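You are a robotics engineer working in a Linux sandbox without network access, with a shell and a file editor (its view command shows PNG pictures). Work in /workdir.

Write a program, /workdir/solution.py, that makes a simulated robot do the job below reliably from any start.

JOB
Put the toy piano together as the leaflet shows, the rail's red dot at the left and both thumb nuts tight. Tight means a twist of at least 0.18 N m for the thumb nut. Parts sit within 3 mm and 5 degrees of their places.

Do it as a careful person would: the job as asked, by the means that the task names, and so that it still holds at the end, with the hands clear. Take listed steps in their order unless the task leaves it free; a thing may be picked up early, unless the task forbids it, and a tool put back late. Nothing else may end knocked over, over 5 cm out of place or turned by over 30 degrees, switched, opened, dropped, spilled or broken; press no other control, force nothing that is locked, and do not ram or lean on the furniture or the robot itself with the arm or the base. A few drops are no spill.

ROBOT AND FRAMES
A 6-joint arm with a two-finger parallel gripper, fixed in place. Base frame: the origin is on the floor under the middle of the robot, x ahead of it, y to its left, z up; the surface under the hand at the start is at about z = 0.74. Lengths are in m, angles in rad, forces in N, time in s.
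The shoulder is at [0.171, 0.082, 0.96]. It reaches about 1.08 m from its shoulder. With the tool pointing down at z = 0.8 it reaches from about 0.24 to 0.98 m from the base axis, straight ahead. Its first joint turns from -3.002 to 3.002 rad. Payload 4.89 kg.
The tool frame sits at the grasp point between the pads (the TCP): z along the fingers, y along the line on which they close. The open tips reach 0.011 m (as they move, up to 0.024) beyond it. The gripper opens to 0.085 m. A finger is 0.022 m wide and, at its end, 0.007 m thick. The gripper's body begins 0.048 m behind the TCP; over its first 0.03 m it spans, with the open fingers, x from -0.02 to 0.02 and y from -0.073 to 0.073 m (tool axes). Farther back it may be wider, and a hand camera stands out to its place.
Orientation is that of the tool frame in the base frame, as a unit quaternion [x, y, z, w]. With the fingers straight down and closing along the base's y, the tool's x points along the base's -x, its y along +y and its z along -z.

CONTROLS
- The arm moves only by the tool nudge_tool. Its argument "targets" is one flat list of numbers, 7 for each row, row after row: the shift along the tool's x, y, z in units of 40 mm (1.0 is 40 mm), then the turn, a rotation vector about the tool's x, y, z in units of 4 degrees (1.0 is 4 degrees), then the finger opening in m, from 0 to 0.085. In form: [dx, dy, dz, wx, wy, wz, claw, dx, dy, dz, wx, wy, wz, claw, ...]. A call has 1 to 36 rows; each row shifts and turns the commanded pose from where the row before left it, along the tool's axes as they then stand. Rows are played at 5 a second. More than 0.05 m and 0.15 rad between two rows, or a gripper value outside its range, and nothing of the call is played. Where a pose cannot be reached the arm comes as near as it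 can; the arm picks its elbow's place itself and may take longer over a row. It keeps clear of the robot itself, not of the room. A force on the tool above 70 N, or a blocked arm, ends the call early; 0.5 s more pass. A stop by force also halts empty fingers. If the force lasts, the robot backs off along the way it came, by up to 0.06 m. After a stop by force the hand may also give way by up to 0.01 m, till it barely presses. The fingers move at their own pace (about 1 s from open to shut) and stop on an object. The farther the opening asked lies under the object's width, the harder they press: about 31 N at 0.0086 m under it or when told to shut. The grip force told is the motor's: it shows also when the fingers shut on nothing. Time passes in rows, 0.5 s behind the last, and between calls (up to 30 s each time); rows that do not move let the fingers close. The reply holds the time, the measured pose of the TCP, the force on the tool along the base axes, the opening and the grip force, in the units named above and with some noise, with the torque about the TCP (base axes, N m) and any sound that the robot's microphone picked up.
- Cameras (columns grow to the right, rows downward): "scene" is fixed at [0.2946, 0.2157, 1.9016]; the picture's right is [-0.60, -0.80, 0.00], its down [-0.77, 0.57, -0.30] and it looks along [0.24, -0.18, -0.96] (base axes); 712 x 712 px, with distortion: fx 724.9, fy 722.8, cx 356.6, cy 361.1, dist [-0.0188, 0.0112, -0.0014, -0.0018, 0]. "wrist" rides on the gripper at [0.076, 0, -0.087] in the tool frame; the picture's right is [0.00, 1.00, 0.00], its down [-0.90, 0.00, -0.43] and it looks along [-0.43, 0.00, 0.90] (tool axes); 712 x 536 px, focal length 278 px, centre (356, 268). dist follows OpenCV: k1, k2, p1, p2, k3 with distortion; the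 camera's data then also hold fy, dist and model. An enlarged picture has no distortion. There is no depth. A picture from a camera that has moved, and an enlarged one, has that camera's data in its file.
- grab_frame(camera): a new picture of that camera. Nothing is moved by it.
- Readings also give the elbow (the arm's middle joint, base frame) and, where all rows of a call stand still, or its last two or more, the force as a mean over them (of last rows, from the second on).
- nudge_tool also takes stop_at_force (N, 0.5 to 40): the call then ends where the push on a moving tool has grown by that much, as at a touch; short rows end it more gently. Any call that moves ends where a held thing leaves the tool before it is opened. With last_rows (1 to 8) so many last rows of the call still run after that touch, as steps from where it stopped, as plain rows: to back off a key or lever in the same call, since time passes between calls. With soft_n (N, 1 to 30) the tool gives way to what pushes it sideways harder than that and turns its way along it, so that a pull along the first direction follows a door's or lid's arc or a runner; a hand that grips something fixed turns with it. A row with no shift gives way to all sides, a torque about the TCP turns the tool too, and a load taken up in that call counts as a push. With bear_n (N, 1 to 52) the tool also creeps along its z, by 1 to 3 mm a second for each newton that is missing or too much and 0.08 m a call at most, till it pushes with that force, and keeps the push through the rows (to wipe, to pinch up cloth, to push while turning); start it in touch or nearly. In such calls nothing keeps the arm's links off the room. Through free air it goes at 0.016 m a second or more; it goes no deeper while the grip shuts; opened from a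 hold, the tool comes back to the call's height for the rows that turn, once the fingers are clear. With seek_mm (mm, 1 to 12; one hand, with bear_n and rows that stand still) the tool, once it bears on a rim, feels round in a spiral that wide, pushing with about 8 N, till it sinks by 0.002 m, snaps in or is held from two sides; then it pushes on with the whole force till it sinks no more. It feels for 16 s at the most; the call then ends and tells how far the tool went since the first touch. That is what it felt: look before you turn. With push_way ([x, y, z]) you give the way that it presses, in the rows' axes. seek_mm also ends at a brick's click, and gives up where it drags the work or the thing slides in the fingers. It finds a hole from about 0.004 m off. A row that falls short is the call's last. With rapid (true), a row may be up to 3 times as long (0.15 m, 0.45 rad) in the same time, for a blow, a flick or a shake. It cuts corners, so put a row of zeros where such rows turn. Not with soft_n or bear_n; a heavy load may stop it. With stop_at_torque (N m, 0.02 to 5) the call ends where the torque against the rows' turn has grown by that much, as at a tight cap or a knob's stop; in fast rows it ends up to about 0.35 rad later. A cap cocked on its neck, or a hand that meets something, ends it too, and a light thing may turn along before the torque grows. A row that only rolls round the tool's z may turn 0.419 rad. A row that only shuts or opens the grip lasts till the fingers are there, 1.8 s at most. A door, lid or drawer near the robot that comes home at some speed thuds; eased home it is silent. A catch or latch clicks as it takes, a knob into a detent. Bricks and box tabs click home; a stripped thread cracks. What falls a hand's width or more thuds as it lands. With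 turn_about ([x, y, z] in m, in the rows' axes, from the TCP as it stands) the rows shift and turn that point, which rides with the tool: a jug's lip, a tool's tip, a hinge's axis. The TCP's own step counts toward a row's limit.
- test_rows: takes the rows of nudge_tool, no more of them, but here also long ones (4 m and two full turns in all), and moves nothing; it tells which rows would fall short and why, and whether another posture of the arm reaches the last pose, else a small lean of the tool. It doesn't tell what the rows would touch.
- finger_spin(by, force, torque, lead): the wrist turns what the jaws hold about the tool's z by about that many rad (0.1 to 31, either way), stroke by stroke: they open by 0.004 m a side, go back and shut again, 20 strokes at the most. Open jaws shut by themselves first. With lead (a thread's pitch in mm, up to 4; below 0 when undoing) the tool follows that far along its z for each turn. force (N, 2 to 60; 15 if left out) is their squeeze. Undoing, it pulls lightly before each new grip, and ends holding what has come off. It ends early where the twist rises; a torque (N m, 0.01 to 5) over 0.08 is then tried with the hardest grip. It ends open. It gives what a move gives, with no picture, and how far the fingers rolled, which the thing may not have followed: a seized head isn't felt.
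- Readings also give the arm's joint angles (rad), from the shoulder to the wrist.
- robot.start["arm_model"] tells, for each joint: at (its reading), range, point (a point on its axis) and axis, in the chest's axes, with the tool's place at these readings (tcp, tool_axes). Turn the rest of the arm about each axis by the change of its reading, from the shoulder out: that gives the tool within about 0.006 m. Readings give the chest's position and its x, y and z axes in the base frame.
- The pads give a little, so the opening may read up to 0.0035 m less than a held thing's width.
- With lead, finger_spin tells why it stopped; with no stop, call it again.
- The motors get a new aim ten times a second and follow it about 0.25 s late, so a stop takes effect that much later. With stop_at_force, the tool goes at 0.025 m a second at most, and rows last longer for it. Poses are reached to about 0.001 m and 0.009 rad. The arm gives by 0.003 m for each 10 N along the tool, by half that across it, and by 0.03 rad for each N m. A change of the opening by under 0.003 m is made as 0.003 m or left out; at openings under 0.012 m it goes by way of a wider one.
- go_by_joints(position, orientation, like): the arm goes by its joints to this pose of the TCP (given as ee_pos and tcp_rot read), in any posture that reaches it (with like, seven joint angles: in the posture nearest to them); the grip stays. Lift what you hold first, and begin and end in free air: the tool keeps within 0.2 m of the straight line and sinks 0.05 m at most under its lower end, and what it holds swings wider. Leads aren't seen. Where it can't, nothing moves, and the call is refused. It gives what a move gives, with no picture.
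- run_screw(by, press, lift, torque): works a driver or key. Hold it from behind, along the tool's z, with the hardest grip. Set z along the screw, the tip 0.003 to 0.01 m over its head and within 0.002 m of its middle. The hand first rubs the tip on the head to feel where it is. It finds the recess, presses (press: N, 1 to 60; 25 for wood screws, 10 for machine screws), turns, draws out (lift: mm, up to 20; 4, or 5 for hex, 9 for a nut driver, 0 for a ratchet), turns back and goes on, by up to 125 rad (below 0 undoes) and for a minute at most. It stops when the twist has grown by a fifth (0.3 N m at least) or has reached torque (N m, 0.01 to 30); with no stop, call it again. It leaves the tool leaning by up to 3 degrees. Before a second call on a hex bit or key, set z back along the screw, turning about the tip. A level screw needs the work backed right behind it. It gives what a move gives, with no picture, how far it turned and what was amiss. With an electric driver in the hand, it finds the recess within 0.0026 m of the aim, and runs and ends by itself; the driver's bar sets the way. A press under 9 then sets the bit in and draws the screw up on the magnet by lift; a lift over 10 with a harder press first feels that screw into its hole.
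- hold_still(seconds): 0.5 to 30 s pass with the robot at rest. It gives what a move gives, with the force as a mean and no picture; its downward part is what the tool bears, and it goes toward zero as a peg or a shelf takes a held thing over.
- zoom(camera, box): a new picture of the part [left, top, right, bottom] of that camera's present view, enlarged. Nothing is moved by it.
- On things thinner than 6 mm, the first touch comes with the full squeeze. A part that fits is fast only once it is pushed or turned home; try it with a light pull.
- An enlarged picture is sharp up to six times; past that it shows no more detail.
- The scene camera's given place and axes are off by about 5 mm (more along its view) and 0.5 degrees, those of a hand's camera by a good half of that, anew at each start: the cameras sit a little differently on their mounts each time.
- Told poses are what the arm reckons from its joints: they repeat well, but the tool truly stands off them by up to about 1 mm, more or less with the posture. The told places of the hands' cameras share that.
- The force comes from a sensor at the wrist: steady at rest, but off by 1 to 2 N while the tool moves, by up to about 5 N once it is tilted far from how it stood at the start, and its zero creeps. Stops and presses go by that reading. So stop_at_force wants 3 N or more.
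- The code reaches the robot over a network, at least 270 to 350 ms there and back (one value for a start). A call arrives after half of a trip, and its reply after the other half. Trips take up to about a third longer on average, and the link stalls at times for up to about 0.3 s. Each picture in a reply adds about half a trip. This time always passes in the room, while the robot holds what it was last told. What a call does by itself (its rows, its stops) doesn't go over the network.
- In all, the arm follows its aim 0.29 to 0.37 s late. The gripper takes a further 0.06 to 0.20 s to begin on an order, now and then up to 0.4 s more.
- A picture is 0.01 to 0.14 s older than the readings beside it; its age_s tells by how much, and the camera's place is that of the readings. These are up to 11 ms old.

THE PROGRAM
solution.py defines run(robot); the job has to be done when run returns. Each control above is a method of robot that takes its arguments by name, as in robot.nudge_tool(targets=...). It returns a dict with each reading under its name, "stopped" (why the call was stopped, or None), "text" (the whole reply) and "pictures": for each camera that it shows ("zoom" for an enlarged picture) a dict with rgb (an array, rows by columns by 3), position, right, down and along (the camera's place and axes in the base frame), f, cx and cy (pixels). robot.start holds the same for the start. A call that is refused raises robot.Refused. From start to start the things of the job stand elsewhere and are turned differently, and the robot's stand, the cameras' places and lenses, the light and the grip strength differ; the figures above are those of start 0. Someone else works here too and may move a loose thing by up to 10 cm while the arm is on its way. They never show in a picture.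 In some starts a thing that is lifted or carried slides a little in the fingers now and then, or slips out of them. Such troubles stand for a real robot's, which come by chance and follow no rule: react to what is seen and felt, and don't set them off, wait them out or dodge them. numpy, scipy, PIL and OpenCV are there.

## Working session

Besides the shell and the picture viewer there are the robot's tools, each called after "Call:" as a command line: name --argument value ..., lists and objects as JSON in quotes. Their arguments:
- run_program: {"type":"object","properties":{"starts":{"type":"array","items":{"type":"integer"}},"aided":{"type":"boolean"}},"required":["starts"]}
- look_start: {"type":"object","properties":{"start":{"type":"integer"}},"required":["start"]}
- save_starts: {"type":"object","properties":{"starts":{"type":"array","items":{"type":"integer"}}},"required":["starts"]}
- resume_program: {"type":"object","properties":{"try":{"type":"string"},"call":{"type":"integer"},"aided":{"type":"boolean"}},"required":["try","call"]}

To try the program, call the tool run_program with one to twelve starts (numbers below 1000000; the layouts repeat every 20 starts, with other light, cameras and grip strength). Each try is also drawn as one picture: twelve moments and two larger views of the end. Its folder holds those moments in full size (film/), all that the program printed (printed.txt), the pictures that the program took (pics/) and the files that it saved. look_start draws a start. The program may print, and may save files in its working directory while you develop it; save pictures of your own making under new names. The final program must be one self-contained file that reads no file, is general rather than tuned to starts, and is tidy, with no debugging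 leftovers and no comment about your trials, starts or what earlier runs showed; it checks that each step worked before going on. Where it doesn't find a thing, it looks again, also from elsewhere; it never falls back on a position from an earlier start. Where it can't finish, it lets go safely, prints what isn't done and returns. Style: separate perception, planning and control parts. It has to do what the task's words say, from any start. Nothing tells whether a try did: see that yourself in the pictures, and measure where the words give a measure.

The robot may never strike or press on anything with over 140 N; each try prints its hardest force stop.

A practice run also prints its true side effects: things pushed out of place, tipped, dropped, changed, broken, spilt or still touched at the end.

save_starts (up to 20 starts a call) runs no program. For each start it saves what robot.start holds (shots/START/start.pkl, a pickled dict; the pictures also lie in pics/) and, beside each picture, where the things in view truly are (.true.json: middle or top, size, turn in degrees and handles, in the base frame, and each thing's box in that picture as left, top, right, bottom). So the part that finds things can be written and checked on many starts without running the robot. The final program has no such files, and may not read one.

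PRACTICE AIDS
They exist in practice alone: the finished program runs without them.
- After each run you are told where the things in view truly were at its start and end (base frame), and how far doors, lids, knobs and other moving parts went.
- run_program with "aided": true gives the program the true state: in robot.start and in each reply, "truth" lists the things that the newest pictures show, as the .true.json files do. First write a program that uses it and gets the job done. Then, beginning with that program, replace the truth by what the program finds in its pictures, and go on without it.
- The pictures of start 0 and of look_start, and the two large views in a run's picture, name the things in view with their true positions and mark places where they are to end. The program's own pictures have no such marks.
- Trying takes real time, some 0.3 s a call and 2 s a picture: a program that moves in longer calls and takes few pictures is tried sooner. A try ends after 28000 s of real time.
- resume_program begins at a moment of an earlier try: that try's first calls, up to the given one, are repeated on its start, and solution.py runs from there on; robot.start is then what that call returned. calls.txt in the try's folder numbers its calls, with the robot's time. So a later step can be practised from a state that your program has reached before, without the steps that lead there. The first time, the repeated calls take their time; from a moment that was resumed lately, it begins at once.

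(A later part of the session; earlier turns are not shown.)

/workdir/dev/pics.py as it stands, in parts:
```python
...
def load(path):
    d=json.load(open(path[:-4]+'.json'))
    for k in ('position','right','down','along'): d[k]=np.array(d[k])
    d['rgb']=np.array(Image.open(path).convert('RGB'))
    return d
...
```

```bash
cd /workdir && cat dev/src/f_job.py
```

```text
class Carrier:
    """Takes the hand, and the part in it, about the bench."""

    def __init__(self, robot):
        self.arm, self.router = Arm(robot), Router(Kinematics(robot.start))
        self.bench, self.load, self.width = Bench(), None, None

    @property
    def held(self):
        """The load where it is now."""
        return Body(self.load.kind, self.arm.tool @ self.load.pose)

    def try_to_go(self, target, claw=None):
        """Tells whether there was a route."""
        arm = self.arm
        opening = self.width if self.load else max(arm.opening, claw or 0)
        legs = self.router.route(arm.tool, arm.joints, target, opening, self.bench.obstacles(), self.load)
        if legs and not arm.travel(legs, 0.7 if self.load else 1.0, claw):
            raise Setback(f"stopped on the way: {arm.stopped}")
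        return bool(legs)

    def go(self, target, claw=None):
        if not self.try_to_go(target, claw):
            raise Setback("there is no route")

    def rise(self, height, pace):
        """Tells whether nothing was in the way."""
        arm = self.arm
        return arm.move(self.router.lifted(arm.tool, arm.joints, arm.tool[2, 3] + height), pace)

    def photograph(self, points):
        """An enlarged view of the points."""
        return self.arm.photograph(framing(self.arm.tool, points), self.width)

    def view_from_afar(self, point, distance, facing, lean):
        """Brings the camera to bear on a point, that way or else from the robot's side. Tells whether it could."""
        outward, obstacles = self.router.kinematics.bearing(point), self.bench.obstacles()
        ways = ((facing, lean), (facing + 20, lean), (outward, 8), (outward, 18), (outward, 30))
        tools = (aimed(point, distance + farther, *way) for way in ways for farther in (0, 45, 90))
        return any(self.router.room(tool, FULL_OPENING, obstacles, enough=25) >= 25
                   and self.try_to_go(tool, FULL_OPENING) for tool in tools)

    def views_around(self, points, distance, ways):
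        """Enlarged views of the points from each way (degrees aside from the player's side, lean) that is open."""
        middle, facing = (points.min(axis=0) + points.max(axis=0)) / 2, heading(self.bench.case.pose[:3, 1])
        views = [self.photograph(points) for aside, lean in ways
                 if self.view_from_afar(middle, distance, facing + aside, lean)]
        if not views:
            raise Setback("the camera can't be brought to bear")
        return views


# =============================================================================
# The job: looking for the parts, fitting them, and what to do after a setback.
# =============================================================================

class Scout:
    """Looks for things and keeps the bench up to date."""

    STATIONS = [(x, y, 0) for y, xs in ((-230, (-390, -130, 130, 390)), (-80, (480, 240, -240, -480)),
                                        (70, (-390, -190, 190, 390))) for x in xs]
    THREE_SIDES = ((0, 0), (-60, 28), (60, 28))
    FIVE_SIDES = ((-100, 22), (-40, 28), (0, 0), (40, 28), (100, 22))
    CALIBRATION_WAYS = ((0, 5), (-65, 10), (0, 28), (65, 10), (0, -17))

    def __init__(self, carrier):
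        self.carrier, self.arm, self.bench = carrier, carrier.arm, carrier.bench
        self.survey_ways = itertools.cycle(((0, -5), (45, 8), (-45, 8)))

    def spot_case(self):
        """The case as seen from high up, or None."""
        views = []
        for bearing in (-25, -70, 20, 65):
            if self.carrier.view_from_afar(carry(turn(Z, bearing), (650, 0, TABLE_HEIGHT)), 600, bearing, -5):
                views.append(self.arm.photograph())
                case = find_case(views)
                if case:
                    return case
        return None

    def find_piano(self):
        """Measures the case, and the lens with it, from five sides."""
        bench, lens = self.bench, self.arm.lens
        for _ in range(3):
            lens.offset = np.eye(4)
            bench.case = self.spot_case()
            if bench.case:
                views = self.carrier.views_around(bench.case.corners, 280, self.CALIBRATION_WAYS)
                bench.case = calibrate(bench.case, views, lens)
                note("case", merit(bench.case, views, ()), difference(np.eye(4), lens.offset))
                if merit(bench.case, views, ()) > 0.6:
                    return
        raise Setback("the piano's case wasn't found")

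    def follow_piano(self):
        """Finds where the piano stands now; a light push is enough to shift it."""
        bench = self.bench
        views = self.carrier.views_around(bench.case.corners, 280, self.THREE_SIDES)
        for size, tries in ((1, 2), (5, 30)):
            spread = (2 * size, 2 * size, 0.3, 0.02, 0.02, size)
            piano = search(bench.piano, views, bench.loose, spread, pose(bench.case.middle), tries)
            note("piano", piano.worth, difference(bench.case.pose, piano.pose))
            if piano.worth > LIKELY:
                bench.case = Body("case", piano.pose)
                return
        raise Setback("the piano isn't where it was")

    def survey(self):
        """Looks over the whole bench for the loose parts, each time from another side, and closely at doubtful ones."""
        bench, views = self.bench, []
        aside, lean = next(self.survey_ways)
        for station in carry(bench.case.pose, self.STATIONS):
            if self.carrier.view_from_afar(station, 330, heading(bench.case.pose[:3, 1]) + aside, lean):
                views.append(self.arm.photograph(CLEAR_VIEW))
        bench.mat = bench.mat or find_mat(views, bench.case)
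        self.update(list(bench.loose), Chart(bench.case.pose, (-580, 580), (-340, 170), 1.5), views)
        for body in list(bench.loose):
            if body in bench.loose and doubtful(body):
                self.inspect(body.middle, 45)
        bench.stand = bench.stand or first(stand for body in bench.loose for stand in with_stand(body))

    def inspect(self, point, radius):
        """Looks closely, from three sides, at what lies within radius of a point."""
        bench = self.bench
        ground = bench.case.pose @ pose(carry(inverse(bench.case.pose), point) * (1, 1, 0))
        near = [body for body in bench.loose if np.linalg.norm((body.middle - point)[:2]) < radius]
        scene = np.vstack([carry(ground, prism(ring(0, 0, radius + 30), [10], 2))] + [body.corners for body in near])
        views = self.carrier.views_around(scene, 160 + radius, self.THREE_SIDES)
        self.update(near, Chart(ground, (-radius - 70, radius + 70), (-radius - 70, radius + 70), 1.5), views)

    def update(self, bodies, chart, views):
        """Checks the known bodies against the views, then searches the chart for the missing and the doubtful."""
        bench, doubts = self.bench, []
        for body in bodies:
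            bench.loose.remove(body)
            near = best_views(body.middle, views, bench.solids(), 3)
            seen = bench.witness(near).recheck(body) if near else body
            if seen:
                (doubts if doubtful(seen) else bench.loose).append(seen)
        for family in FAMILIES:
            count = bench.missing(family)
            if count > 0:
                others = bench.solids(without=[bench.stand] * ("music rest" in family.kinds))
                believed = [body for body in doubts if body.kind in family.kinds]
                found = find_parts(family, count, chart, views, bench.mat, others, believed)
                bench.loose += found
                note("found", len(found), "of", count, *[(b.kind[:5], b.worth, carry(inverse(bench.case.pose), b.middle).round(), b.pose[2, :3]) for b in found if count < 2 or doubtful(b)])

    def look_at_seat(self, kind, place):
        """The part at a seat as it is seen from here or, in doubt, from three sides; None if it isn't seen."""
        bench = self.bench
        seat = bench.seat(kind, place)
        found = find_at_seat(seat, [self.carrier.photograph(seat.corners)], bench.solids())
        note("  check", found and (found.worth, difference(seat.pose, found.pose)))
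        if found is None or not is_home(found, seat):
            self.follow_piano()
            seat = bench.seat(kind, place)
            found = find_at_seat(seat, self.carrier.views_around(seat.corners, 200, self.THREE_SIDES), bench.solids())
            note("  check again", found and (found.worth, difference(seat.pose, found.pose)))
        return found


class Fitter:
    """Takes parts and puts them in their places."""

    THREAD_PITCH, NUT_TORQUE = 1.0, 0.235
    AIMS = ((0, 0), (0, 0), (0, 0), (1, 0), (-1, 0), (0, 1), (0, -1), (0, 0), (2, 0), (-2, 0), (0, 2), (0, -2))

    def __init__(self, carrier):
        self.carrier, self.arm, self.bench = carrier, carrier.arm, carrier.bench
        self.planner = Planner(carrier.router, self.bench)
        self.scene = None

    def fetch(self, seat):
        """Ends holding a part for the seat. Keeps in scene the place where it last dealt with a part."""
        for _ in range(8):
            self.scene = None
            move = self.planner.next_move(seat)
            if move is None:
                raise Setback(f"there is no {seat.kind} that can be taken")
            part, plan = move
            self.scene = part.middle
            self.carrier.go(plan.tool @ shift(z=-Planner.STAND_OFF), plan.opening)
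            view = self.carrier.photograph(part.corners)
            self.bench.loose.remove(part)
            seen = self.bench.witness([view]).recheck(part)
            note("seen", seen and (seen.kind, seen.worth, difference(part.pose, seen.pose)), plan.spot and plan.spot.pose[2, :3], plan.opening - plan.grip.width)
            if seen is None:
                raise Setback(f"the {part.kind} isn't where it was")
            same = min(alike(seen), key=lambda body: np.abs(difference(plan.body.pose, body.pose)[3:]).max())
            if not agree(same, plan.body, 10):
                self.bench.loose.append(seen)
                continue
            self.take(same, plan.grip, same.pose @ inverse(plan.body.pose) @ plan.tool)
            if plan.spot is None:
                return
            self.set_down(plan.spot)
        raise Setback(f"couldn't get hold of a {seat.kind}")

    def take(self, body, grip, tool):
        arm, carrier = self.arm, self.carrier
        arm.move(tool @ shift(z=-22), 0.6)
        arm.settle(tool @ shift(z=-22), 0.9)
        views, solids = [carrier.photograph(body.corners)], self.bench.solids()
        still = fit(body, views, solids, (1.5, 1.5, 0.5, 0.5, 0.5, 1), 5)
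        note("  still", merit(still, views, solids), difference(body.pose, still.pose))
        if merit(still, views, solids) < 0.4:
            raise Setback(f"the {body.kind} has been moved")
        if not arm.feel(tool, 8, 5):
            arm.move(arm.tool @ shift(z=-40), 0.5)
            raise Setback("the fingers met something")
        arm.settle(tool, 0.9)
        off = difference(tool, arm.tool) * (1, 0, 1, 0, 1, 0)
        if not arm.grasp(grip.width):
            note("take", off, arm.opening - grip.width, arm.force)
            arm.grip(arm.opening + 10)
            arm.move(arm.tool @ shift(z=-40), 0.5)
            raise Setback("the grip failed")
        note("take", off, arm.opening - grip.width, arm.force)
        carrier.load, carrier.width = Body(body.kind, inverse(grip.tool @ step(off))), grip.width
        if not carrier.rise(25, 0.3):
            raise Setback(f"stopped on lifting: {arm.stopped}")

    def measure_load(self):
        """Finds how the load sits in the hand. Gives the view, which shows what is around the load too."""
        carrier = self.carrier
        around = box((-25, 25), (-25, 25), (-20, 0))
        view = carrier.photograph(np.vstack([carrier.held.corners + offset for offset in around]))
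        held, pads = carrier.held, self.arm.tool @ shift(z=tip_reach(carrier.width) - 3)
        found = find_in_hand(held, view, self.bench.solids(), pads)
        note("  held", found.worth, difference(pads, found.pose @ inverse(held.pose) @ pads), self.arm.force)
        if found.worth < 0.4:
            raise Setback(f"the {held.kind} isn't seen in the hand")
        carrier.load = Body(held.kind, inverse(self.arm.tool) @ found.pose)
        return view

    def measure_case(self, view):
        """Finds where the case stands now, as seen from the very posture in which the load goes in."""
        bench = self.bench
        others = [self.carrier.held, *bench.loose]
        frame = pose(self.carrier.held.middle, bench.case.pose[:3, :3])
        piano = search(bench.piano, [view], others, (1.2, 1.2, 0.3, 0.02, 0.02, 0.3), frame, 2)
        strength, share = support(piano, [view], others)
        note("  case", strength, share, difference(frame, piano.pose @ inverse(bench.case.pose) @ frame))
        if strength < 0.36:
            raise Setback("the case isn't where it was")
        bench.case = Body("case", piano.pose)

    def let_go(self, margin):
        """Opens the fingers by margin a side and draws them back."""
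        arm, carrier = self.arm, self.carrier
        self.scene = carrier.held.middle
        arm.grip(carrier.width + 2 * margin)
        carrier.load = carrier.width = None
        arm.move(arm.tool @ shift(z=-45), 0.4)

    def set_down(self, spot, measured=True):
        """Leaves the load in the pose of spot, and sees how it has come to lie."""
        arm, carrier = self.arm, self.carrier
        carrier.go(raised(spot.pose @ inverse(carrier.load.pose), 25))
        if measured:
            self.measure_load()
        tool = spot.pose @ inverse(carrier.load.pose)
        touched = not (arm.feel(raised(tool, 6), 4, 4) and arm.feel(raised(tool, -2), 4, 1))
        note("  down", touched, difference(spot.pose, carrier.held.pose), arm.force)
        self.let_go(5)
        seen = self.bench.witness([carrier.photograph(spot.corners)]).recheck(spot)
        note("  lies", seen and (seen.kind, seen.worth, difference(spot.pose, seen.pose)))
        if seen is None:
            raise Setback(f"the {spot.kind} didn't stay as it was put down")
        self.bench.loose.append(seen)

    def put_aside(self):
        """Frees the hand: at a free spot if there is one, else on whatever is below."""
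        arm, carrier = self.arm, self.carrier
        spot = self.planner.resting_place(carrier.held, Grip(inverse(carrier.load.pose), carrier.width))
        if spot and carrier.try_to_go(raised(spot.pose @ inverse(carrier.load.pose), 25)):
            self.set_down(spot, measured=False)
        else:
            arm.feel(raised(arm.tool, -400), 4, 4)
            self.let_go(5)

    def lower_into(self, place):
        """Lowers the load onto its pins or into its slot, trying anew whenever it lands on an edge."""
        arm, carrier, bench = self.arm, self.carrier, self.bench
        holes, entry, goal, enough, play = insertion(carrier.load.kind)

        def over(height, aside=(0, 0)):
            return bench.case.pose @ place @ shift(*(play * np.array(aside)), height) @ inverse(carrier.load.pose)

        def heights():
            return carry(inverse(bench.case.pose @ place) @ carrier.held.pose, holes)[:, 2]

        carrier.go(over(entry + 12))
        for aside in self.AIMS:
            self.measure_case(self.measure_load())
            if heights().min() < entry - 1:
                arm.move(raised(arm.tool, entry + 1 - heights().min()), 0.3)
            if arm.feel(over(entry, aside), 6, 4):
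                n = CALLS[0]
                ok = arm.settle(over(entry, aside), 0.5, carry(carrier.load.pose, holes), 6)
                free = arm.feel(over(goal, aside), 4, 2)
                note("  low", ok, CALLS[0] - n, free, carry(inverse(bench.case.pose @ place) @ carrier.held.pose, holes) - holes, arm.force, arm.torque)
                if enough <= heights().max() < entry - 3.6:
                    free = arm.feel(over(goal, aside), 8, 2)
                    note("  push", free, heights(), arm.force)
            if heights().max() < enough:
                self.measure_load()
                note("  verify", heights())
                if heights().max() < enough + 1:
                    return
            arm.move(raised(arm.tool, max(3, entry + 3 - heights().min())), 0.3)
        raise Setback(f"the {carrier.load.kind} doesn't go in")

    def screw_down(self, place):
        """Lets go of the nut on its stud, runs it down in light strokes that spare the piano's back, and tightens it."""
        arm, carrier = self.arm, self.carrier
        seat, grip = self.bench.case.pose @ place, fitting_grips("thumb nut")[0]
        height, middle = difference(seat, carrier.held.pose)[2], -10 * np.sign(place[0, 3])
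        self.scene, carrier.load, carrier.width = carrier.held.middle, None, None

        def open_at(roll):
            tool = raised(seat @ grip.tool, max(0, height)) @ turn(Z, roll)
            arm.grip(grip.width + 6)
            arm.move(tool)
            arm.settle(tool, 0.7, tries=2)

        for _ in range(20):
            open_at(middle - 30)
            ran_free = arm.strokes(4, 60, grip.width - 3, grip.width + 6.5, 0.13)
            note("  strokes", ran_free, height, difference(seat @ grip.tool, arm.tool), arm.opening, arm.force, arm.torque * 100)
            height -= self.THREAD_PITCH * (4 if ran_free else 2) / 6
            if not ran_free:
                open_at(middle - 20)
                if arm.grasp(grip.width) and arm.twist(42, self.NUT_TORQUE):
                    arm.grip(grip.width + 7)
                    carrier.rise(45, 0.4)
                    return
        open_at(0)
        arm.move(raised(seat @ grip.tool, 45), 0.4)
        raise Setback("the thumb nut doesn't get tight")


class Job:
    """The leaflet's steps in their order, each one checked and, after a setback, tried again."""

    TRIES = 6

    def __init__(self, robot):
        self.carrier = Carrier(robot)
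        self.arm, self.bench = self.carrier.arm, self.carrier.bench
        self.scout, self.fitter = Scout(self.carrier), Fitter(self.carrier)

    def take_stock(self, surveys):
        for _ in range(surveys):
            self.scout.survey()
            if self.bench.complete:
                return

    def fit_part(self, kind, place):
        bench, fitter = self.bench, self.fitter
        fitter.fetch(bench.seat(kind, raised(place, 12 * (kind == "thumb nut"))))
        fitter.lower_into(place)
        if kind == "thumb nut":
            fitter.screw_down(place)
        else:
            fitter.let_go(2.5)
        found = self.scout.look_at_seat(kind, place)
        if found is None or not is_home(found, bench.seat(kind, place)):
            bench.loose += [found] * bool(found)
            raise Setback(f"the {kind} isn't home")
        bench.add_seated(kind, place)

    def free_hand(self):
        """Puts down what is held. Tells where a part was last dealt with, if anywhere."""
        carrier = self.carrier
        if carrier.load and self.arm.hold is None:
            self.fitter.scene, carrier.load, carrier.width = carrier.held.middle, None, None
        carrier.rise(40, 0.4)
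        if carrier.load:
            self.fitter.put_aside()
        return self.fitter.scene

    def recover(self, thoroughly):
        scene = self.free_hand()
        self.scout.follow_piano()
        if scene is not None:
            self.scout.inspect(scene, 110)
        if scene is None or thoroughly or not self.bench.complete:
            self.take_stock(1)

    def carry_out(self, kind, place):
        """Tells whether the step was done."""
        for attempt in range(self.TRIES):
            try:
                if attempt:
                    self.recover(thoroughly=attempt % 3 == 0)
                self.fit_part(kind, place)
                return True
            except Setback as setback:
                print(f"Setback with the {kind}: {setback}")
                note("SETBACK", setback)
        return False

    def withdraw(self):
        self.free_hand()
        self.carrier.rise(60, 0.6)


def run(robot):
    job = Job(robot)
    try:
        job.scout.find_piano()
        job.take_stock(2)
        dump(job.carrier, "survey")
        for _, kind, place in STEPS:
            note("==", _)
            if not job.carry_out(kind, place):
                break
            dump(job.carrier, len(job.bench.seated))
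        job.withdraw()
    except Setback as setback:
        print(f"Gave up: {setback}")
    left = [name for name, _, _ in STEPS[len(job.bench.seated):]]
    print("Not done: " + ", ".join(left) if left else "The piano is put together.")
```

```bash
cd /workdir && cat dev/devtools.py dev/lib.py dev/summ.py dev/build.sh dev/x7.py; ls runs | tail -30
```

```text
import pickle, os, faulthandler
faulthandler.dump_traceback_later(5400, exit=True)
np.set_printoptions(suppress=True, precision=1, linewidth=200)
def _fmt(a):
    if isinstance(a, np.ndarray): return '[' + ' '.join(f'{v:.1f}' if abs(a).max() > .5 else f'{v:.2f}' for v in a.ravel()) + ']'
    if isinstance(a, (float, np.floating)): return f'{a:.2f}'
    if isinstance(a, (tuple, list)): return ' '.join(map(_fmt, a))
    return str(a)
CALLS = [0]
def note(*a):
    with open('notes.txt', 'a') as f: f.write(f'{CALLS[0]} ' + _fmt(a) + '\n')
class Counting:
    def __init__(s, robot): s._r = robot; s.start = robot.start; s.Refused = robot.Refused
    def __getattr__(s, n):
        f = getattr(s._r, n)
        def g(**k):
            CALLS[0] += 1
            r = f(**k)
            if r.get('stopped'): note('   STOP', r['stopped'])
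            s.last = r
            if 'sound' in r.get('text', ''): note('   SOUND', [l for l in r['text'].split('\n') if 'sound' in l])
            if 'ee_pos' in r:
                t = np.array(k.get('targets', [0] * 7)).reshape(-1, 7)
                with open('trace.txt', 'a') as o: o.write(f'{CALLS[0]} {n} ' + _fmt((len(t), t[:, :3].sum(0) * 40, t[:, 3:6].sum(0) * 4, t[-1, 6] * 1000, '->', np.array(r['ee_pos']) * 1000, r['grip_width'] * 1000, np.array(r['force']), np.array(r['torque']), r['stopped'])) + str({a: b for a, b in k.items() if a != 'targets'}) + '\n')
                with open('texts.txt', 'a') as o: o.write(f'{CALLS[0]} ' + r['text'] + '\n')
            return r
        return g
def dump(c, name, prefix='state'):
    b = c.bench; P = lambda x: x and (x.kind, x.pose, x.worth)
    pickle.dump(dict(calls=CALLS[0], kin=c.router.kinematics.__dict__, lens=c.arm.lens.offset, offset=c.arm.offset, claw=c.arm.claw, hold=c.arm.hold, case=P(b.case), mat=P(b.mat), stand=P(b.stand), loose=[P(x) for x in b.loose], seated=b.seated, load=P(c.load), width=c.width,
       arm={k: getattr(c.arm, k) for k in ('tool', 'reading', 'joints', 'opening', 'force', 'torque', 'stopped')}), open(f'{prefix}_{name}.pkl', 'wb'))
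def restore(robot, d):
    def B(t):
        if t is None: return None
        b = Body(t[0], t[1]); b.worth = t[2]; return b
    c = Carrier.__new__(Carrier); k = Kinematics.__new__(Kinematics); k.__dict__.update(d['kin']); c.router = Router(k)
    a = c.arm = Arm.__new__(Arm); a.robot = robot; a.lens = Lens(); a.lens.offset = d['lens']; a.offset = d['offset']; a.claw = d['claw']; a.__dict__.update(d['arm'])
    b = c.bench = Bench(); b.case = B(d['case']); a.hold = d.get('hold'); b.mat = B(d['mat']); b.stand = B(d['stand']); b.loose = [B(x) for x in d['loose']]; [b.add_seated(*t) for t in d['seated']]; a.lead = np.eye(4); c.load = B(d['load']); c.width = d['width']; CALLS[0] = d['calls']
    return c

def resumed(robot):
    return restore(robot, pickle.load(open(open('/workdir/dev/resume.txt').read().strip(), 'rb')))

def job_of(c):
    j = Job.__new__(Job); j.carrier = c; j.arm, j.bench = c.arm, c.bench; j.scout, j.fitter = Scout(c), Fitter(c); return j
_run = run
def run(robot):
    _run(Counting(robot))
_CARRIER = []
_ci = Carrier.__init__
def _carrier_init(self, robot): _ci(self, robot); _CARRIER.append(self)
Carrier.__init__ = _carrier_init
_ph = Arm.photograph
def _photograph(self, *a):
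    v = _ph(self, *a)
    if _CARRIER and _CARRIER[0].bench.case: dump(_CARRIER[0], CALLS[0], 'shot')
    return v
Arm.photograph = _photograph
import glob,json,sys,time,pickle,os
from PIL import Image
exec(compile(''.join(open(f).read() for f in sorted(glob.glob('/workdir/dev/src/[a-f]*.py'))),'lib','exec'))
np.set_printoptions(suppress=True,precision=2,linewidth=170)
def loadpic(path):
    d=json.load(open(path[:-4]+'.json')); d['rgb']=np.array(Image.open(path).convert('RGB')); return d
def truth(k):
    out={}
    for f in glob.glob(f'/workdir/shots/{k%20}/pics/*.true.json'):
        for t in json.load(open(f))['things']: out[tuple(t['centre'])]=t
    return list(out.values())
def true_case(k):
    t=[t for t in truth(k) if 'case' in t['name']][0]
    return Body('case',shift(t['centre'][0]*1000,t['centre'][1]*1000,t['foot_top_z'][0]*1000)@turn(Z,t['yaw']))
def overlay(view,bodies,others=(),scale=1,crop=None):
    im=cv2.resize(view.rgb,None,fx=scale,fy=scale,interpolation=cv2.INTER_CUBIC)
    for b in bodies:
        t=Trace(b,view,[o for o in others if o is not b],3.0)
        s=t.strength[:,15:18].max(1) if len(t.points) else []
        for u,q in zip(view.project(t.points),s):
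            cv2.circle(im,tuple((((u+.5)*scale-.5)*16).astype(int)),14,(0,255,255) if q>.3 else (255,0,255),-1,cv2.LINE_AA,4)
    return im
def sheet(ims,cols,path):
    h=max(i.shape[0] for i in ims);w=max(i.shape[1] for i in ims)
    m=np.zeros((h*((len(ims)+cols-1)//cols),w*cols,3),np.uint8)
    for k,i in enumerate(ims):
        if i.ndim==2: i=np.dstack([i]*3)
        m[k//cols*h:k//cols*h+i.shape[0],k%cols*w:k%cols*w+i.shape[1]]=i
    Image.fromarray(m).save(path)
def survey_data(k):
    d=[d for d in sorted(glob.glob(f'/workdir/runs/*_start{k}')) if os.path.exists(d+'/cal.pkl') or os.path.exists(d+'/state_survey.pkl')][-1]; lens=Lens()
    if os.path.exists(d+'/cal.pkl'): C,lens.offset,_=pickle.load(open(d+'/cal.pkl','rb'))
    else: s=pickle.load(open(d+'/state_survey.pkl','rb')); C,lens.offset=s['case'][1],s['lens']
    return Body('case',C),[View(loadpic(f),85.1,lens) for f in sorted(glob.glob(d+'/pics/*zoom.png'))[:17]]
def picpath(run,call):
    d=glob.glob(f'/workdir/runs/{run}*')[0] if not run.startswith('/') else run
    calls=sorted(int(os.path.basename(f)[5:-4]) for f in glob.glob(d+'/shot_*.pkl'))
    fs=sorted(glob.glob(d+'/pics/*.png'),key=lambda f:int(os.path.basename(f).split('_')[0])); fs=[f for f in fs if not os.path.basename(f).startswith('000')]
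    return fs[len(fs)-len(calls)+calls.index(call)]
def state(run,name):
    d=glob.glob(f'/workdir/runs/{run}*')[0]
    s=pickle.load(open(f'{d}/state_{name}.pkl','rb')) if isinstance(name,str) else pickle.load(open(f'{d}/shot_{name}.pkl','rb'))
    def B(t):
        if t is None: return None
        b=Body(t[0],t[1]); b.worth=t[2]; return b
    b=Bench(); b.case=B(s['case']); b.mat=B(s['mat']); b.stand=B(s['stand']); b.loose=[B(x) for x in s['loose']]; [b.add_seated(*t) for t in s['seated']]
    b.lens=Lens(); b.lens.offset=s['lens']; b.load=B(s['load']); b.width=s['width']; b.opening=s['width'] or s['arm']['opening']
    b.kin=Kinematics.__new__(Kinematics); b.kin.__dict__.update(s['kin']); b.arm=s['arm']; return b
def shot(run,call):
    b=state(run,call); return b,View(loadpic(picpath(run,call)),b.opening,b.lens)
import sys,glob,re,os
for d in sorted(glob.glob(f'/workdir/runs/{sys.argv[1]}*')):
    if not os.path.exists(d+'/notes.txt'): continue
    L=open(d+'/notes.txt').read().split('\n'); print('##',os.path.basename(d),open(d+'/printed.txt').read().strip().split('\n')[-1][:90])
    step='';tries={};out=[]
    for l in L:
        m=re.match(r'(\d+) == (.*)',l)
        if m: step=m.group(2).replace('white key ','W').replace('sharp key ','S').replace(' thumb nut','').replace('music ',''); tries[step]=0
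        if '  low' in l: tries[step]+=1
        if 'SETBACK' in l or 'SOUND' in l or 'again' in l and 'case again' not in l or 'STOP' in l and 'as much as was asked' not in l and 'torque' not in l and 'left the tool' not in l: out.append(f'   {step}: '+re.sub(' +',' ',l)[:120])
    print('  tries',' '.join(f'{k}:{v}' for k,v in tries.items() if v!=1))
    print('\n'.join(out[:int(sys.argv[2]) if len(sys.argv)>2 else 12]))
#!/bin/bash
# build.sh [extra files...] : concatenates sources into solution.py
cd /workdir/dev
cat src/[a-f]*.py "$@" > ../solution.py
python3 -c "import ast;ast.parse(open('/workdir/solution.py').read())"

import random as _random
def drop_on_route(job, legs, chooser):
    """Plays the route and opens the fingers at a chosen row, then goes on for two rows."""
    arm, c = job.arm, job.carrier
    rows, start = [], arm.tool
    for leg in legs: rows += arm.paced(start, leg, 0.7); start = leg[-1]
    k = chooser([carry(inverse(job.bench.case.pose), Body(c.load.kind, r @ c.load.pose).middle) for r in rows])
    rows = (rows + rows[-1:] * 2)[:k + 2]; k = max(0, k - 2)
    arm.hold = None
    arm.play(rows, [arm.claw] * k + [c.width + 8] * (len(rows) - k))
    scene = c.held.middle; c.load = c.width = None
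    c.rise(50, 0.5)
    return scene
def drag_test(job, part):
    arm, c, bench = job.arm, job.carrier, job.bench
    top = part.middle.copy(); top[2] = part.corners[:, 2].max()
    facing = heading(bench.case.pose[:3, 1]); tool = hanging(top + tip_reach(0) * Z, facing)
    c.go(raised(tool, 40), 0.0); arm.grip(0)
    arm.feel(raised(tool, 4), 4, 4); arm.feel(raised(tool, -4), 3, 1); note('touch', difference(tool, arm.tool), arm.force)
    way = 30 * bench.case.pose[:3, 1] if part.kind != 'thumb nut' else -30 * bench.case.pose[:3, 1]
    arm.play(between(arm.tool, pose(way) @ arm.tool, 10), bear_n=4); note('dragged', difference(tool, arm.tool), arm.force)
    c.rise(60, 0.5); arm.grip(85); old = part.pose; job.scout.inspect(part.middle + way / 2, 50)
    new = min((b for b in bench.loose if b.kind == part.kind), key=lambda b: np.linalg.norm(b.middle - part.middle - way))
    note('DRAG', part.kind, carry(pose(axes=bench.case.pose[:3, :3].T), new.middle - part.middle), difference(old, new.pose)[3:])
def run(robot):
    robot = Counting(robot); R = _random.Random(int(abs(robot.start['pictures']['scene']['position'][0]) * 1e5))
    job = Job(robot); job.scout.find_piano(); job.take_stock(1); dump(job.carrier, 'survey')
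    bench, c = job.bench, job.carrier
    try:
        kind = R.choice(['white', 'white', 'sharp key', 'thumb nut'])
        parts = [b for b in bench.loose if (b.kind == kind or kind == 'white' and b.kind in WHITE_KEYS) and b.pose[2, 2] > .99]
        drag_test(job, max(parts, key=lambda b: clearance(b, [o for o in bench.solids() if o is not b], 40) - 30 * (b.corners[:, 2].min() < bench.case.pose[2, 3] - 4)))
    except Exception as e: note('drag failed', repr(e))
    n = R.choice([2, 3, 4, 5, 6])
    for name, kind, place in STEPS[:n]:
        note('==', name)
        if not job.carry_out(kind, place): break
    for index in (n, 7, R.choice([8, 9, 10]), 14, R.choice([11, 12])):
        name, kind, place = STEPS[index]; note('== drop', name)
        try:
            job.fitter.fetch(bench.seat(kind, raised(place, 12 * (kind == 'thumb nut'))))
            target = bench.case.pose @ place @ shift(z=insertion(kind)[1] + 12 + 14 * (index > n) + 14 * (index == 14) * 0) @ inverse(c.load.pose)
            legs = c.router.route(job.arm.tool, job.arm.joints, target, c.width, bench.obstacles(), c.load)
            def chooser(ps):
                inside = [k for k, p in enumerate(ps) if abs(p[0]) < 135]
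                xs = [ps[k][0] for k in inside]; x = R.uniform(min(xs), max(xs))
                return min(inside, key=lambda k: abs(ps[k][0] - x))
            scene = drop_on_route(job, legs, chooser)
            ground = bench.case.pose @ pose(carry(inverse(bench.case.pose), scene) * (1, 1, 0))
            first_call = CALLS[0]
            c.views_around(carry(ground, prism(ring(0, 0, 120), [25], 2)), 250, Scout.FIVE_SIDES)
            note('DROP', kind, '|', first_call, CALLS[0], '|', carry(inverse(bench.case.pose), scene))
        except Setback as e:
            note('SETBACK', e)
            try: job.free_hand()
            except Setback: pass
    job.withdraw()
016_start0
017_start0
018_start0
019_start102
019_start109
019_start135
020_start202
020_start205
020_start207
020_start208
020_start210
020_start213
020_start216
020_start219
021_start0
022_start135
022_start205
022_start207
022_start213
022_start216
023_start220
023_start221
023_start223
023_start224
023_start226
023_start229
023_start231
023_start233
023_start234
023_start237
```

```bash
cd /workdir && cat /tmp/t13.py; echo ------; cat /tmp/t14.py; echo -----; cat /tmp/t15.py; echo ----; cat /tmp/v2.py; python3 dev/summ.py 023 8
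```

```text
exec(open('/workdir/dev/lib.py').read())
ims=[]
for a in sys.argv[1:]:
    run,c=a.split(':'); b,v=shot(run,int(c))
    held=Body(b.load.kind,v.tool@b.load.pose); pads=v.tool@shift(z=tip_reach(b.width)-3)
    f=find_in_hand(held,v,b.solids(),pads); frame=pose(f.middle,b.case.pose[:3,:3])
    p=search(b.piano,[v],[f,*b.loose],(1.2,1.2,.3,.02,.02,.3),frame,2)
    row=[]
    for x,y,top in [(-58.75,-76,28.2),(-35.25,-76,28.2),(-11.75,-76,28.2),(11.75,-76,28.2),(0,-38,32.3),(23.5,-38,32.3),(-70.5,13,32.3),(11.75,13,32.3),(35.25,13,32.3)]:
        c0=carry(p.pose,(x,y,24)); s=unit(c0-v.eye); ax=unit(np.cross(s,Z)); g=np.meshgrid(np.linspace(-6,6,120),np.linspace(12,-12,200))
        pts=c0+g[0][...,None]*ax+g[1][...,None]*Z
        im=np.ascontiguousarray((255*(v.colours(pts,.3)/255)**.6).astype(np.uint8))
        for u in (40,80): cv2.line(im,(u,int((36-top)/24*200)),(u,int((36-top)/24*200)+25),(255,255,0),1); cv2.line(im,(u,150),(u,167),(255,255,0),1)
        row.append(im)
    ims.append(np.hstack(row))
sheet(ims,1,'/tmp/v.png')
------
exec(open('/workdir/dev/lib.py').read())
import re
W=[(k-3.5)*KEY_PITCH for k in range(8)]; S=[g*KEY_PITCH for g in (-3,-2,0,1,2)]
TIPS=np.array([(x,-76,28.2) for x in W]+[(x,-38,32.3) for x in S]+[(x,13,32.3) for x in W+S])
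out=[]
for d in sorted(glob.glob('/workdir/runs/023*')+glob.glob('/workdir/runs/020*'))[int(sys.argv[1])::2]:
    run=os.path.basename(d); step_=None; seen=set()
    for l in open(d+'/notes.txt'):
        m=re.match(r'\d+ == (.*)',l)
        if m: step_=m.group(1)
        m=re.match(r'(\d+)   case [\d.]+ ',l)
        if m and step_ not in seen and step_ and 'key' in step_ and 'drop' not in step_:
            seen.add(step_); c=int(m.group(1)); b,v=shot(run,c)
            held=Body(b.load.kind,v.tool@b.load.pose); frame=pose(held.middle,b.case.pose[:3,:3])
            p=search(b.piano,[v],[held,*b.loose],(1.2,1.2,.3,.02,.02,.3),frame,2)
            tips=carry(p.pose,TIPS); ok=v.shows(tips,[held,p]); rows=[]
            g=np.arange(-3,3.01,.15); G=np.dstack(np.meshgrid(g,g,[0.]))
            for t,T in zip(tips[ok],TIPS[ok]):
                w=v.colours(t+G@p.pose[:3,:3].T,.8).min(axis=2); bg=np.median(w); top=w.max()
                q=np.clip(w-bg-.6*(top-bg),0,None); rows.append((*T,(q*G[...,0]).sum()/q.sum(),(q*G[...,1]).sum()/q.sum(),top,bg,(q>0).mean()))
            out.append((run,step_,c,np.array(rows),carry(inverse(p.pose),v.eye),difference(b.case.pose,p.pose)))
pickle.dump(out,open(f'/tmp/pins{sys.argv[1]}.pkl','wb'))
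-----
import pickle,numpy as np
np.set_printoptions(suppress=True,precision=1,linewidth=200)
o=pickle.load(open('/tmp/pins0.pkl','rb'))+pickle.load(open('/tmp/pins1.pkl','rb'))
for st in sorted({a[1] for a in o},key=lambda s:(s[0]!='w',s)):
    X=[];Y=[];N=[]
    for run,s,c,r,eye,_ in sorted(o,key=lambda a:a[0]):
        if s!=st or not len(r): continue
        g=r[(r[:,5]>r[:,6]+45)&(r[:,7]<.12)&(r[:,6]<110)]
        if len(g): X.append(np.median(g[:,3])); Y.append(np.median(g[:,4])); N.append(len(g))
    print(st[0]+st[-1],'n',np.array(N),'\n   x',np.array(X),'\n   y',np.array(Y))
r=[a for a in o if a[1]=='white key 1'][0]; print(r[0],r[4]); print(r[3])
----
exec(open('/workdir/dev/lib.py').read())
ims=[]
for a in sys.argv[1:]:
    run,c=a.split(':'); im=np.array(Image.open(picpath(run,int(c))).convert('RGB')); cv2.putText(im,a,(5,25),0,.7,(255,255,0),2); ims.append(im)
sheet(ims,2 if len(ims) in (2,4) else 3,'/tmp/v.png')
## 023_start220 
  tries W2:2 drop W4:0 drop W8:0 drop S2:0 drop left:0 drop S4:0

## 023_start221 
  tries W1:5 W2:2 drop W3:0 drop W8:0 drop S3:0 drop left:0 drop S5:0

## 023_start223 Setback with the right-notched key: there is no right-notched key that can be taken
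  tries W1:2 W4:0 drop W6:0 drop W8:0 drop S2:0 drop left:0 drop S4:0
   W1: 58 SETBACK the part slipped out of the fingers
   W1: 108 SETBACK the part slipped out of the fingers
   W4: 194 SETBACK there is no right-notched key that can be taken
   W4: 231 SETBACK there is no right-notched key that can be taken
   W4: 268 SETBACK there is no right-notched key that can be taken
   W4: 305 SETBACK there is no right-notched key that can be taken
   W4: 342 SETBACK there is no right-notched key that can be taken
   W4: 379 SETBACK there is no right-notched key that can be taken
## 023_start224 
  tries W2:2 drop W3:0 drop W8:0 drop S2:0 drop left:0 drop S4:0

## 023_start226 
  tries W2:2 drop W5:0 drop W8:0 drop S3:0 drop left:0 drop S4:0

## 023_start229 Setback with the right-notched key: the piano isn't where it was
  tries W1:20 drop W4:0 drop W8:0 drop S3:0 drop left:0 drop S4:0
   W1: 180 SETBACK the right-notched key doesn't go in
   W1: 348 SETBACK the case isn't where it was
   W1: 362 SETBACK the piano isn't where it was
   W1: 369 SETBACK the piano isn't where it was
   W1: 376 SETBACK the piano isn't where it was
   W1: 383 SETBACK the piano isn't where it was
## 023_start231 
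  tries W2:2 drop W4:0 drop W8:0 drop S3:0 drop left:0 drop S5:0
   drop S5: 222 SETBACK the part slipped out of the fingers
## 023_start233 
  tries W1:4 W2:3 W4:3 drop W6:0 drop W8:0 drop S3:0 drop left:0 drop S5:0
   drop W8: 197 SETBACK the plain key isn't where it was
## 023_start234 
  tries W1:2 drop W7:0 drop W8:0 drop S1:0 drop left:0 drop S4:0

## 023_start237 
  tries W2:4 drop W5:0 drop W8:0 drop S3:0 drop left:0 drop S4:0
```

```bash
cd /workdir && cat > /tmp/t16.py <<'E'
import pickle,numpy as np
np.set_printoptions(suppress=True,precision=2,linewidth=200)
o=pickle.load(open('/tmp/pins0.pkl','rb'))+pickle.load(open('/tmp/pins1.pkl','rb'))
for st in ['white key %d'%k for k in range(1,9)]+['sharp key 1','sharp key 3']:
    rows=[]
    for run,s,c,r,eye,_ in o:
        if s!=st or not len(r): continue
        g=r[(r[:,5]>r[:,6]+45)&(r[:,7]<.12)&(r[:,6]<110)]
        for q in g: rows.append((*q[:5],*(q[:2]-eye[:2])/(eye[2]-q[2])))
    rows=np.array(rows); print(st)
    for key in sorted({(a[1],a[0]) for a in rows}):
        m=rows[(rows[:,1]==key[0])&(rows[:,0]==key[1])]
        if len(m)>3: print('   ',key[0],key[1],len(m),'off',np.median(m[:,3:5],0),'sd',m[:,3:5].std(0),'slope',np.median(m[:,5:],0))
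    if st=='white key 3': break
print([ (a[0],a[1],a[2],a[4]) for a in o if a[1] in('white key 1','white key 2')][:10])
E
python3 /tmp/t16.py; cat runs/023_start229/notes.txt | sed -n 1,40p
```

```text
white key 1
    -76.0 -58.75 18 off [ 0.66 -0.28] sd [0.21 0.11] slope [0.17 0.47]
    -76.0 -35.25 18 off [ 0.83 -0.27] sd [0.23 0.11] slope [0.34 0.47]
    -76.0 -11.75 18 off [ 1.04 -0.25] sd [0.28 0.11] slope [0.52 0.47]
    -76.0 11.75 18 off [ 1.25 -0.24] sd [0.31 0.11] slope [0.69 0.47]
    -76.0 35.25 16 off [ 1.4  -0.28] sd [0.34 0.1 ] slope [0.87 0.47]
    -38.0 0.0 17 off [1.08 0.02] sd [0.18 0.09] slope [0.63 0.77]
    -38.0 23.5 17 off [1.36 0.14] sd [0.26 0.15] slope [0.81 0.77]
    -38.0 47.0 14 off [1.57 0.11] sd [0.3 0.2] slope [0.98 0.77]
    13.0 -70.5 13 off [-0.37 -0.68] sd [0.85 0.39] slope [0.08 1.15]
    13.0 58.75 5 off [-1.13 -2.04] sd [1.32 1.06] slope [1.08 1.15]
white key 2
    -76.0 -35.25 16 off [ 0.35 -0.19] sd [0.31 0.1 ] slope [0.17 0.47]
    -76.0 -11.75 16 off [ 0.52 -0.24] sd [0.34 0.11] slope [0.34 0.47]
    -76.0 11.75 16 off [ 0.66 -0.3 ] sd [0.35 0.13] slope [0.52 0.47]
    -76.0 35.25 16 off [ 0.87 -0.33] sd [0.38 0.15] slope [0.7  0.47]
    -76.0 58.75 14 off [ 1.07 -0.36] sd [0.38 0.15] slope [0.87 0.47]
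    -38.0 0.0 16 off [ 0.48 -0.02] sd [0.3  0.19] slope [0.45 0.77]
    -38.0 23.5 16 off [ 0.79 -0.02] sd [0.36 0.21] slope [0.63 0.77]
    -38.0 47.0 16 off [ 1.07 -0.03] sd [0.35 0.22] slope [0.81 0.77]
    13.0 -70.5 6 off [-0.49 -0.82] sd [0.22 0.32] slope [-0.09  1.16]
    13.0 -47.0 15 off [-0.55 -0.59] sd [0.84 0.38] slope [0.09 1.16]
    13.0 58.75 4 off [-1.17 -1.85] sd [0.38 0.27] slope [0.88 1.16]
    13.0 82.25 11 off [1.24 0.32] sd [0.4  0.33] slope [1.08 1.15]
white key 3
    -76.0 -11.75 14 off [ 0.45 -0.07] sd [0.31 0.16] slope [0.17 0.48]
    -76.0 11.75 14 off [ 0.55 -0.13] sd [0.34 0.16] slope [0.34 0.48]
    -76.0 35.25 14 off [ 0.75 -0.22] sd [0.35 0.19] slope [0.52 0.48]
    -76.0 58.75 14 off [ 0.91 -0.24] sd [0.36 0.2 ] slope [0.69 0.48]
    -76.0 82.25 11 off [ 0.95 -0.27] sd [0.37 0.22] slope [0.87 0.48]
    -38.0 23.5 14 off [ 0.59 -0.01] sd [0.33 0.29] slope [0.45 0.78]
    -38.0 47.0 14 off [0.85 0.07] sd [0.33 0.25] slope [0.63 0.78]
    13.0 -47.0 6 off [-0.16 -0.39] sd [1.19 0.42] slope [-0.1   1.17]
[('020_start202', 'white key 1', 45, array([ -81.43, -136.21,  162.42])), ('020_start202', 'white key 2', 63, array([ -57.94, -136.15,  163.22])), ('020_start207', 'white key 1', 63, array([ -86.25, -140.13,  165.1 ])), ('020_start207', 'white key 2', 80, array([ -62.27, -139.85,  164.45])), ('020_start210', 'white key 1', 82, array([ -82.4 , -143.19,  162.54])), ('020_start210', 'white key 2', 110, array([ -59.99, -143.25,  163.38])), ('020_start216', 'white key 1', 87, array([ -81.42, -141.72,  160.62])), ('020_start216', 'white key 2', 123, array([ -55.76, -142.41,  159.44])), ('023_start220', 'white key 1', 58, array([ -80.99, -137.69,  159.7 ])), ('023_start220', 'white key 2', 73, array([ -58.  , -138.11,  159.73]))]
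12 case 0.66 [0.0 0.2 -5.6 -0.3 -0.1 0.3]
36 found 1 of 1 rail 0.87 [280.0 48.0 8.0] [-0.0 0.0 1.0]
36 found 8 of 8 right 0.79 [220.0 -63.0 9.0] [0.0 0.0 1.0] twin- 0.78 [-275.0 -54.0 10.0] [0.0 0.0 1.0]
36 found 5 of 5 sharp 0.63 [326.0 -28.0 14.0] [0.0 0.0 1.0] sharp 0.62 [-359.0 -94.0 15.0] [-0.0 -0.0 1.0] sharp 0.59 [311.0 -228.0 6.0] [0.0 -0.0 1.0]
36 found 2 of 2 thumb 0.65 [-259.0 98.0 8.0] [0.0 0.0 1.0]
36 found 1 of 1 music 0.75 [-240.0 48.0 39.0] [0.0 -0.0 1.0]
76    STOP stopped in row 9: the force on the tool changed by as much as was asked; the commanded pose now lies on the row's line, as far along as the tool got
76 touch [-0.3 -0.3 1.8 0.1 0.0 0.1] [-0.8 -0.4 0.6]
77 dragged [-30.5 -0.7 1.8 0.3 0.1 0.1] [-2.3 -0.7 2.6]
85 found 1 of 1 twin- 0.91 [446.0 7.0 9.0] [-0.0 0.0 1.0]
85 DRAG twin-notched key [-0.0 27.2 -0.9] [-0.1 -0.7 0.1]
85 == white key 1
87 seen right-notched key 0.92 [0.6 -0.7 0.3 0.1 0.0 -0.6] None 18.00
89   still 0.91 [-0.13 -0.06 0.27 0.22 0.01 -0.03]
91 take [-0.5 -0.0 -0.5 -0.0 -0.1 0.0] 0.20 [-0.7 -1.0 0.7]
94   held 0.88 [0.1 -0.1 -1.1 -0.3 -0.4 0.5] [-0.5 -0.9 0.3]
94   case 0.69 0.11 [0.10 -0.38 -0.01 -0.00 0.00 -0.01]
102    STOP stopped in row 4: the force on the tool changed by as much as was asked; the commanded pose now lies on the row's line, as far along as the tool got
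102   low False 7 False [0.3 -0.1 15.8 -0.1 -0.0 14.7] [-3.7 2.8 1.0] [0.08 -0.12 0.02]
104   held 0.86 [0.03 -0.01 -0.04 0.00 -0.21 -0.04] [-1.0 -0.7 -0.2]
104   case 0.75 0.11 [-0.6 0.3 -0.1 -0.0 -0.0 -0.0]
112    STOP stopped in row 4: the force on the tool changed by as much as was asked; the commanded pose now lies on the row's line, as far along as the tool got
112   low False 7 False [-0.2 -0.2 14.5 -0.1 -0.2 14.3] [-0.9 -0.2 0.5] [0.04 -0.16 0.01]
113   held 0.90 [-0.1 -0.1 -0.6 0.5 -2.7 -0.1] [-0.9 -0.2 0.5]
113   verify [18.8 14.5]
115   held 0.91 [0.12 0.00 -0.01 0.00 -0.10 -0.01] [-0.6 -0.5 -0.1]
115   case 0.73 0.10 [0.17 -0.07 -0.00 0.00 -0.00 -0.00]
118    STOP stopped in row 4: the force on the tool changed by as much as was asked; the commanded pose now lies on the row's line, as far along as the tool got
118   low True 2 False [0.1 -0.2 14.0 0.4 -0.2 14.1] [-0.6 0.6 0.2] [-0.10 -0.09 0.01]
119   held 0.82 [0.1 -0.0 -0.6 -0.1 -2.5 0.2] [-0.6 0.6 0.2]
119   verify [18.2 14.3]
121   held 0.83 [-0.06 -0.00 -0.01 0.00 0.13 -0.01] [-0.7 -0.6 0.6]
121   case 0.70 0.11 [0.02 -0.14 -0.00 -0.00 0.00 -0.01]
124    STOP stopped in row 4: the force on the tool changed by as much as was asked; the commanded pose now lies on the row's line, as far along as the tool got
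124   low True 2 False [0.6 -0.3 14.4 0.8 -0.3 14.6] [-0.8 -0.7 0.6] [0.11 -0.10 0.00]
125   push True [14.2 14.5] [-3.6 0.0 5.3]
126   held 0.78 [0.2 0.0 -0.7 -0.5 -1.4 -0.1] [-3.6 0.0 5.3]
126   verify [17.3 15.3]
128   held 0.73 [-0.00 0.00 -0.01 0.00 -0.02 -0.01] [-0.10 0.10 -0.10]
128   case 0.75 0.12 [-0.15 0.20 -0.11 -0.00 -0.00 0.02]
```

```bash
cd /workdir && python3 dev/summ.py 020 6; for r in 202 208 219; do grep -B6 -m1 "check again" runs/020_start$r/notes.txt | cut -c1-170; echo; done
```

```text
## 020_start202 Setback with the sharp key: the sharp key isn't home
  tries S2:3
   S2: 245 check again 0.64 [0.2 0.2 0.9 0.7 -1.6 0.4]
   S3: 270 check again 0.76 [0.4 5.7 19.0 2.2 -5.8 0.9]
   S3: 270 SETBACK the sharp key isn't home
## 020_start205 Not done: right thumb nut, music rest
  tries W8:2 S3:5 S4:3 S5:12
   right: 650 SETBACK the thumb nut doesn't get tight
   right: 691 SETBACK there is no thumb nut that can be taken
   right: 726 SETBACK there is no thumb nut that can be taken
   right: 761 SETBACK there is no thumb nut that can be taken
   right: 796 SETBACK there is no thumb nut that can be taken
   right: 831 SETBACK there is no thumb nut that can be taken
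## 020_start207 Not done: right thumb nut, music rest
  tries W2:2 W6:2 S1:5 S2:8 S3:13 S5:3 right:0
   S3: 418 SETBACK the sharp key doesn't go in
   S5: 495 SETBACK the part slipped out of the fingers
   left: 562 SETBACK there is no route
   left: 576 SETBACK there is no route
   left: 594 SETBACK there is no route
   left: 645 SETBACK there is no route
## 020_start208 Setback with the plain key: there is no plain key that can be taken
  tries 
   W8: 296 check again 0.80 [-0.3 1.3 17.7 3.2 0.6 0.1]
   W8: 296 SETBACK the plain key isn't home
   W8: 367 SETBACK there is no plain key that can be taken
## 020_start210 Not done: white key 7, white key 8, sharp key 1, sharp key 2, sharp key 3, sharp key 4, sh
  tries W1:2 W4:2 W7:0
   W7: 205 SETBACK the part slipped out of the fingers
   W7: 221 SETBACK the part slipped out of the fingers
   W7: 228 SETBACK there is no left-notched key that can be taken
   W7: 269 SETBACK there is no left-notched key that can be taken
   W7: 310 SETBACK there is no left-notched key that can be taken
   W7: 351 SETBACK there is no left-notched key that can be taken
## 020_start213 The piano is put together.
  tries W6:2 S4:2 S5:3

## 020_start216 Not done: left thumb nut, right thumb nut, music rest
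  tries W1:3 W7:2 S4:39 left:37
   W4: 167 held again 0.51 [-3.8 -0.0 -3.3 -1.1 -4.6 0.5]
   W7: 246 SETBACK the left-notched key has been moved
   W7: 261 SETBACK the part slipped out of the fingers
   S4: 465 SETBACK the sharp key doesn't go in
   S4: 581 SETBACK the sharp key doesn't go in
   S4: 705 SETBACK the sharp key doesn't go in
## 020_start219 Setback with the right-notched key: the right-notched key isn't home
  tries 
   W1: 114 check again 0.66 [0.3 1.2 17.4 3.2 -0.7 0.1]
   W1: 114 SETBACK the right-notched key isn't home
229   low True 2 False [-0.1 0.3 17.0 -0.1 0.3 17.0] [-1.4 1.1 1.6] [-0.17 -0.21 0.01]
231   held 0.74 [-0.02 0.01 -0.05 0.02 -0.14 -0.00] [-1.3 1.3 1.6]
231   case 0.31 [-0.39 -0.41 0.01 0.00 -0.00 0.15]
233   case again 0.67 [-0.04 -0.31 0.02 0.00 -0.00 0.02]
236   low True 1 True [-0.1 0.0 11.2 -0.2 0.0 11.5] [-0.9 0.4 1.9] [-0.07 -0.12 0.01]
239   check 0.57 [-0.8 0.1 3.4 0.3 1.4 0.3]
245   check again 0.64 [0.2 0.2 0.9 0.7 -1.6 0.4]

279 take [-0.7 0.0 -0.3 0.0 0.2 0.0] 0.10 [-0.6 1.1 -1.3]
282   held 0.91 [0.3 -0.4 -1.1 -0.3 0.7 -0.0] [-0.5 0.5 -1.0]
282   case 0.46 [-0.8 -0.3 -0.0 -0.0 0.0 -0.3]
284   case again 0.66 [0.8 0.5 -0.0 -0.0 0.0 -0.2]
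287   low True 1 True [-0.3 0.3 14.7 -0.0 0.3 14.7] [-1.0 0.6 1.3] [-0.07 -0.13 -0.02]
290   check 0.96 [0.3 0.4 18.7 2.3 -0.0 -0.0]
296   check again 0.80 [-0.3 1.3 17.7 3.2 0.6 0.1]

90 take [-0.2 -0.0 -0.6 -0.0 -0.0 -0.0] 0.10 [0.8 0.5 0.8]
93   held 0.86 [1.1 -0.1 -1.3 -1.2 0.1 0.3] [0.9 -0.1 -0.6]
93   case 0.50 [-0.3 -0.8 -0.0 0.0 -0.0 0.0]
95   case again 0.72 [1.1 -0.4 0.6 -0.0 -0.0 0.2]
105   low True 8 True [0.6 -0.5 14.9 -0.0 -0.4 14.7] [-0.4 0.9 3.6] [-0.06 -0.05 0.05]
108   check 0.93 [0.4 0.3 18.8 2.4 1.1 -0.2]
114   check again 0.66 [0.3 1.2 17.4 3.2 -0.7 0.1]
```

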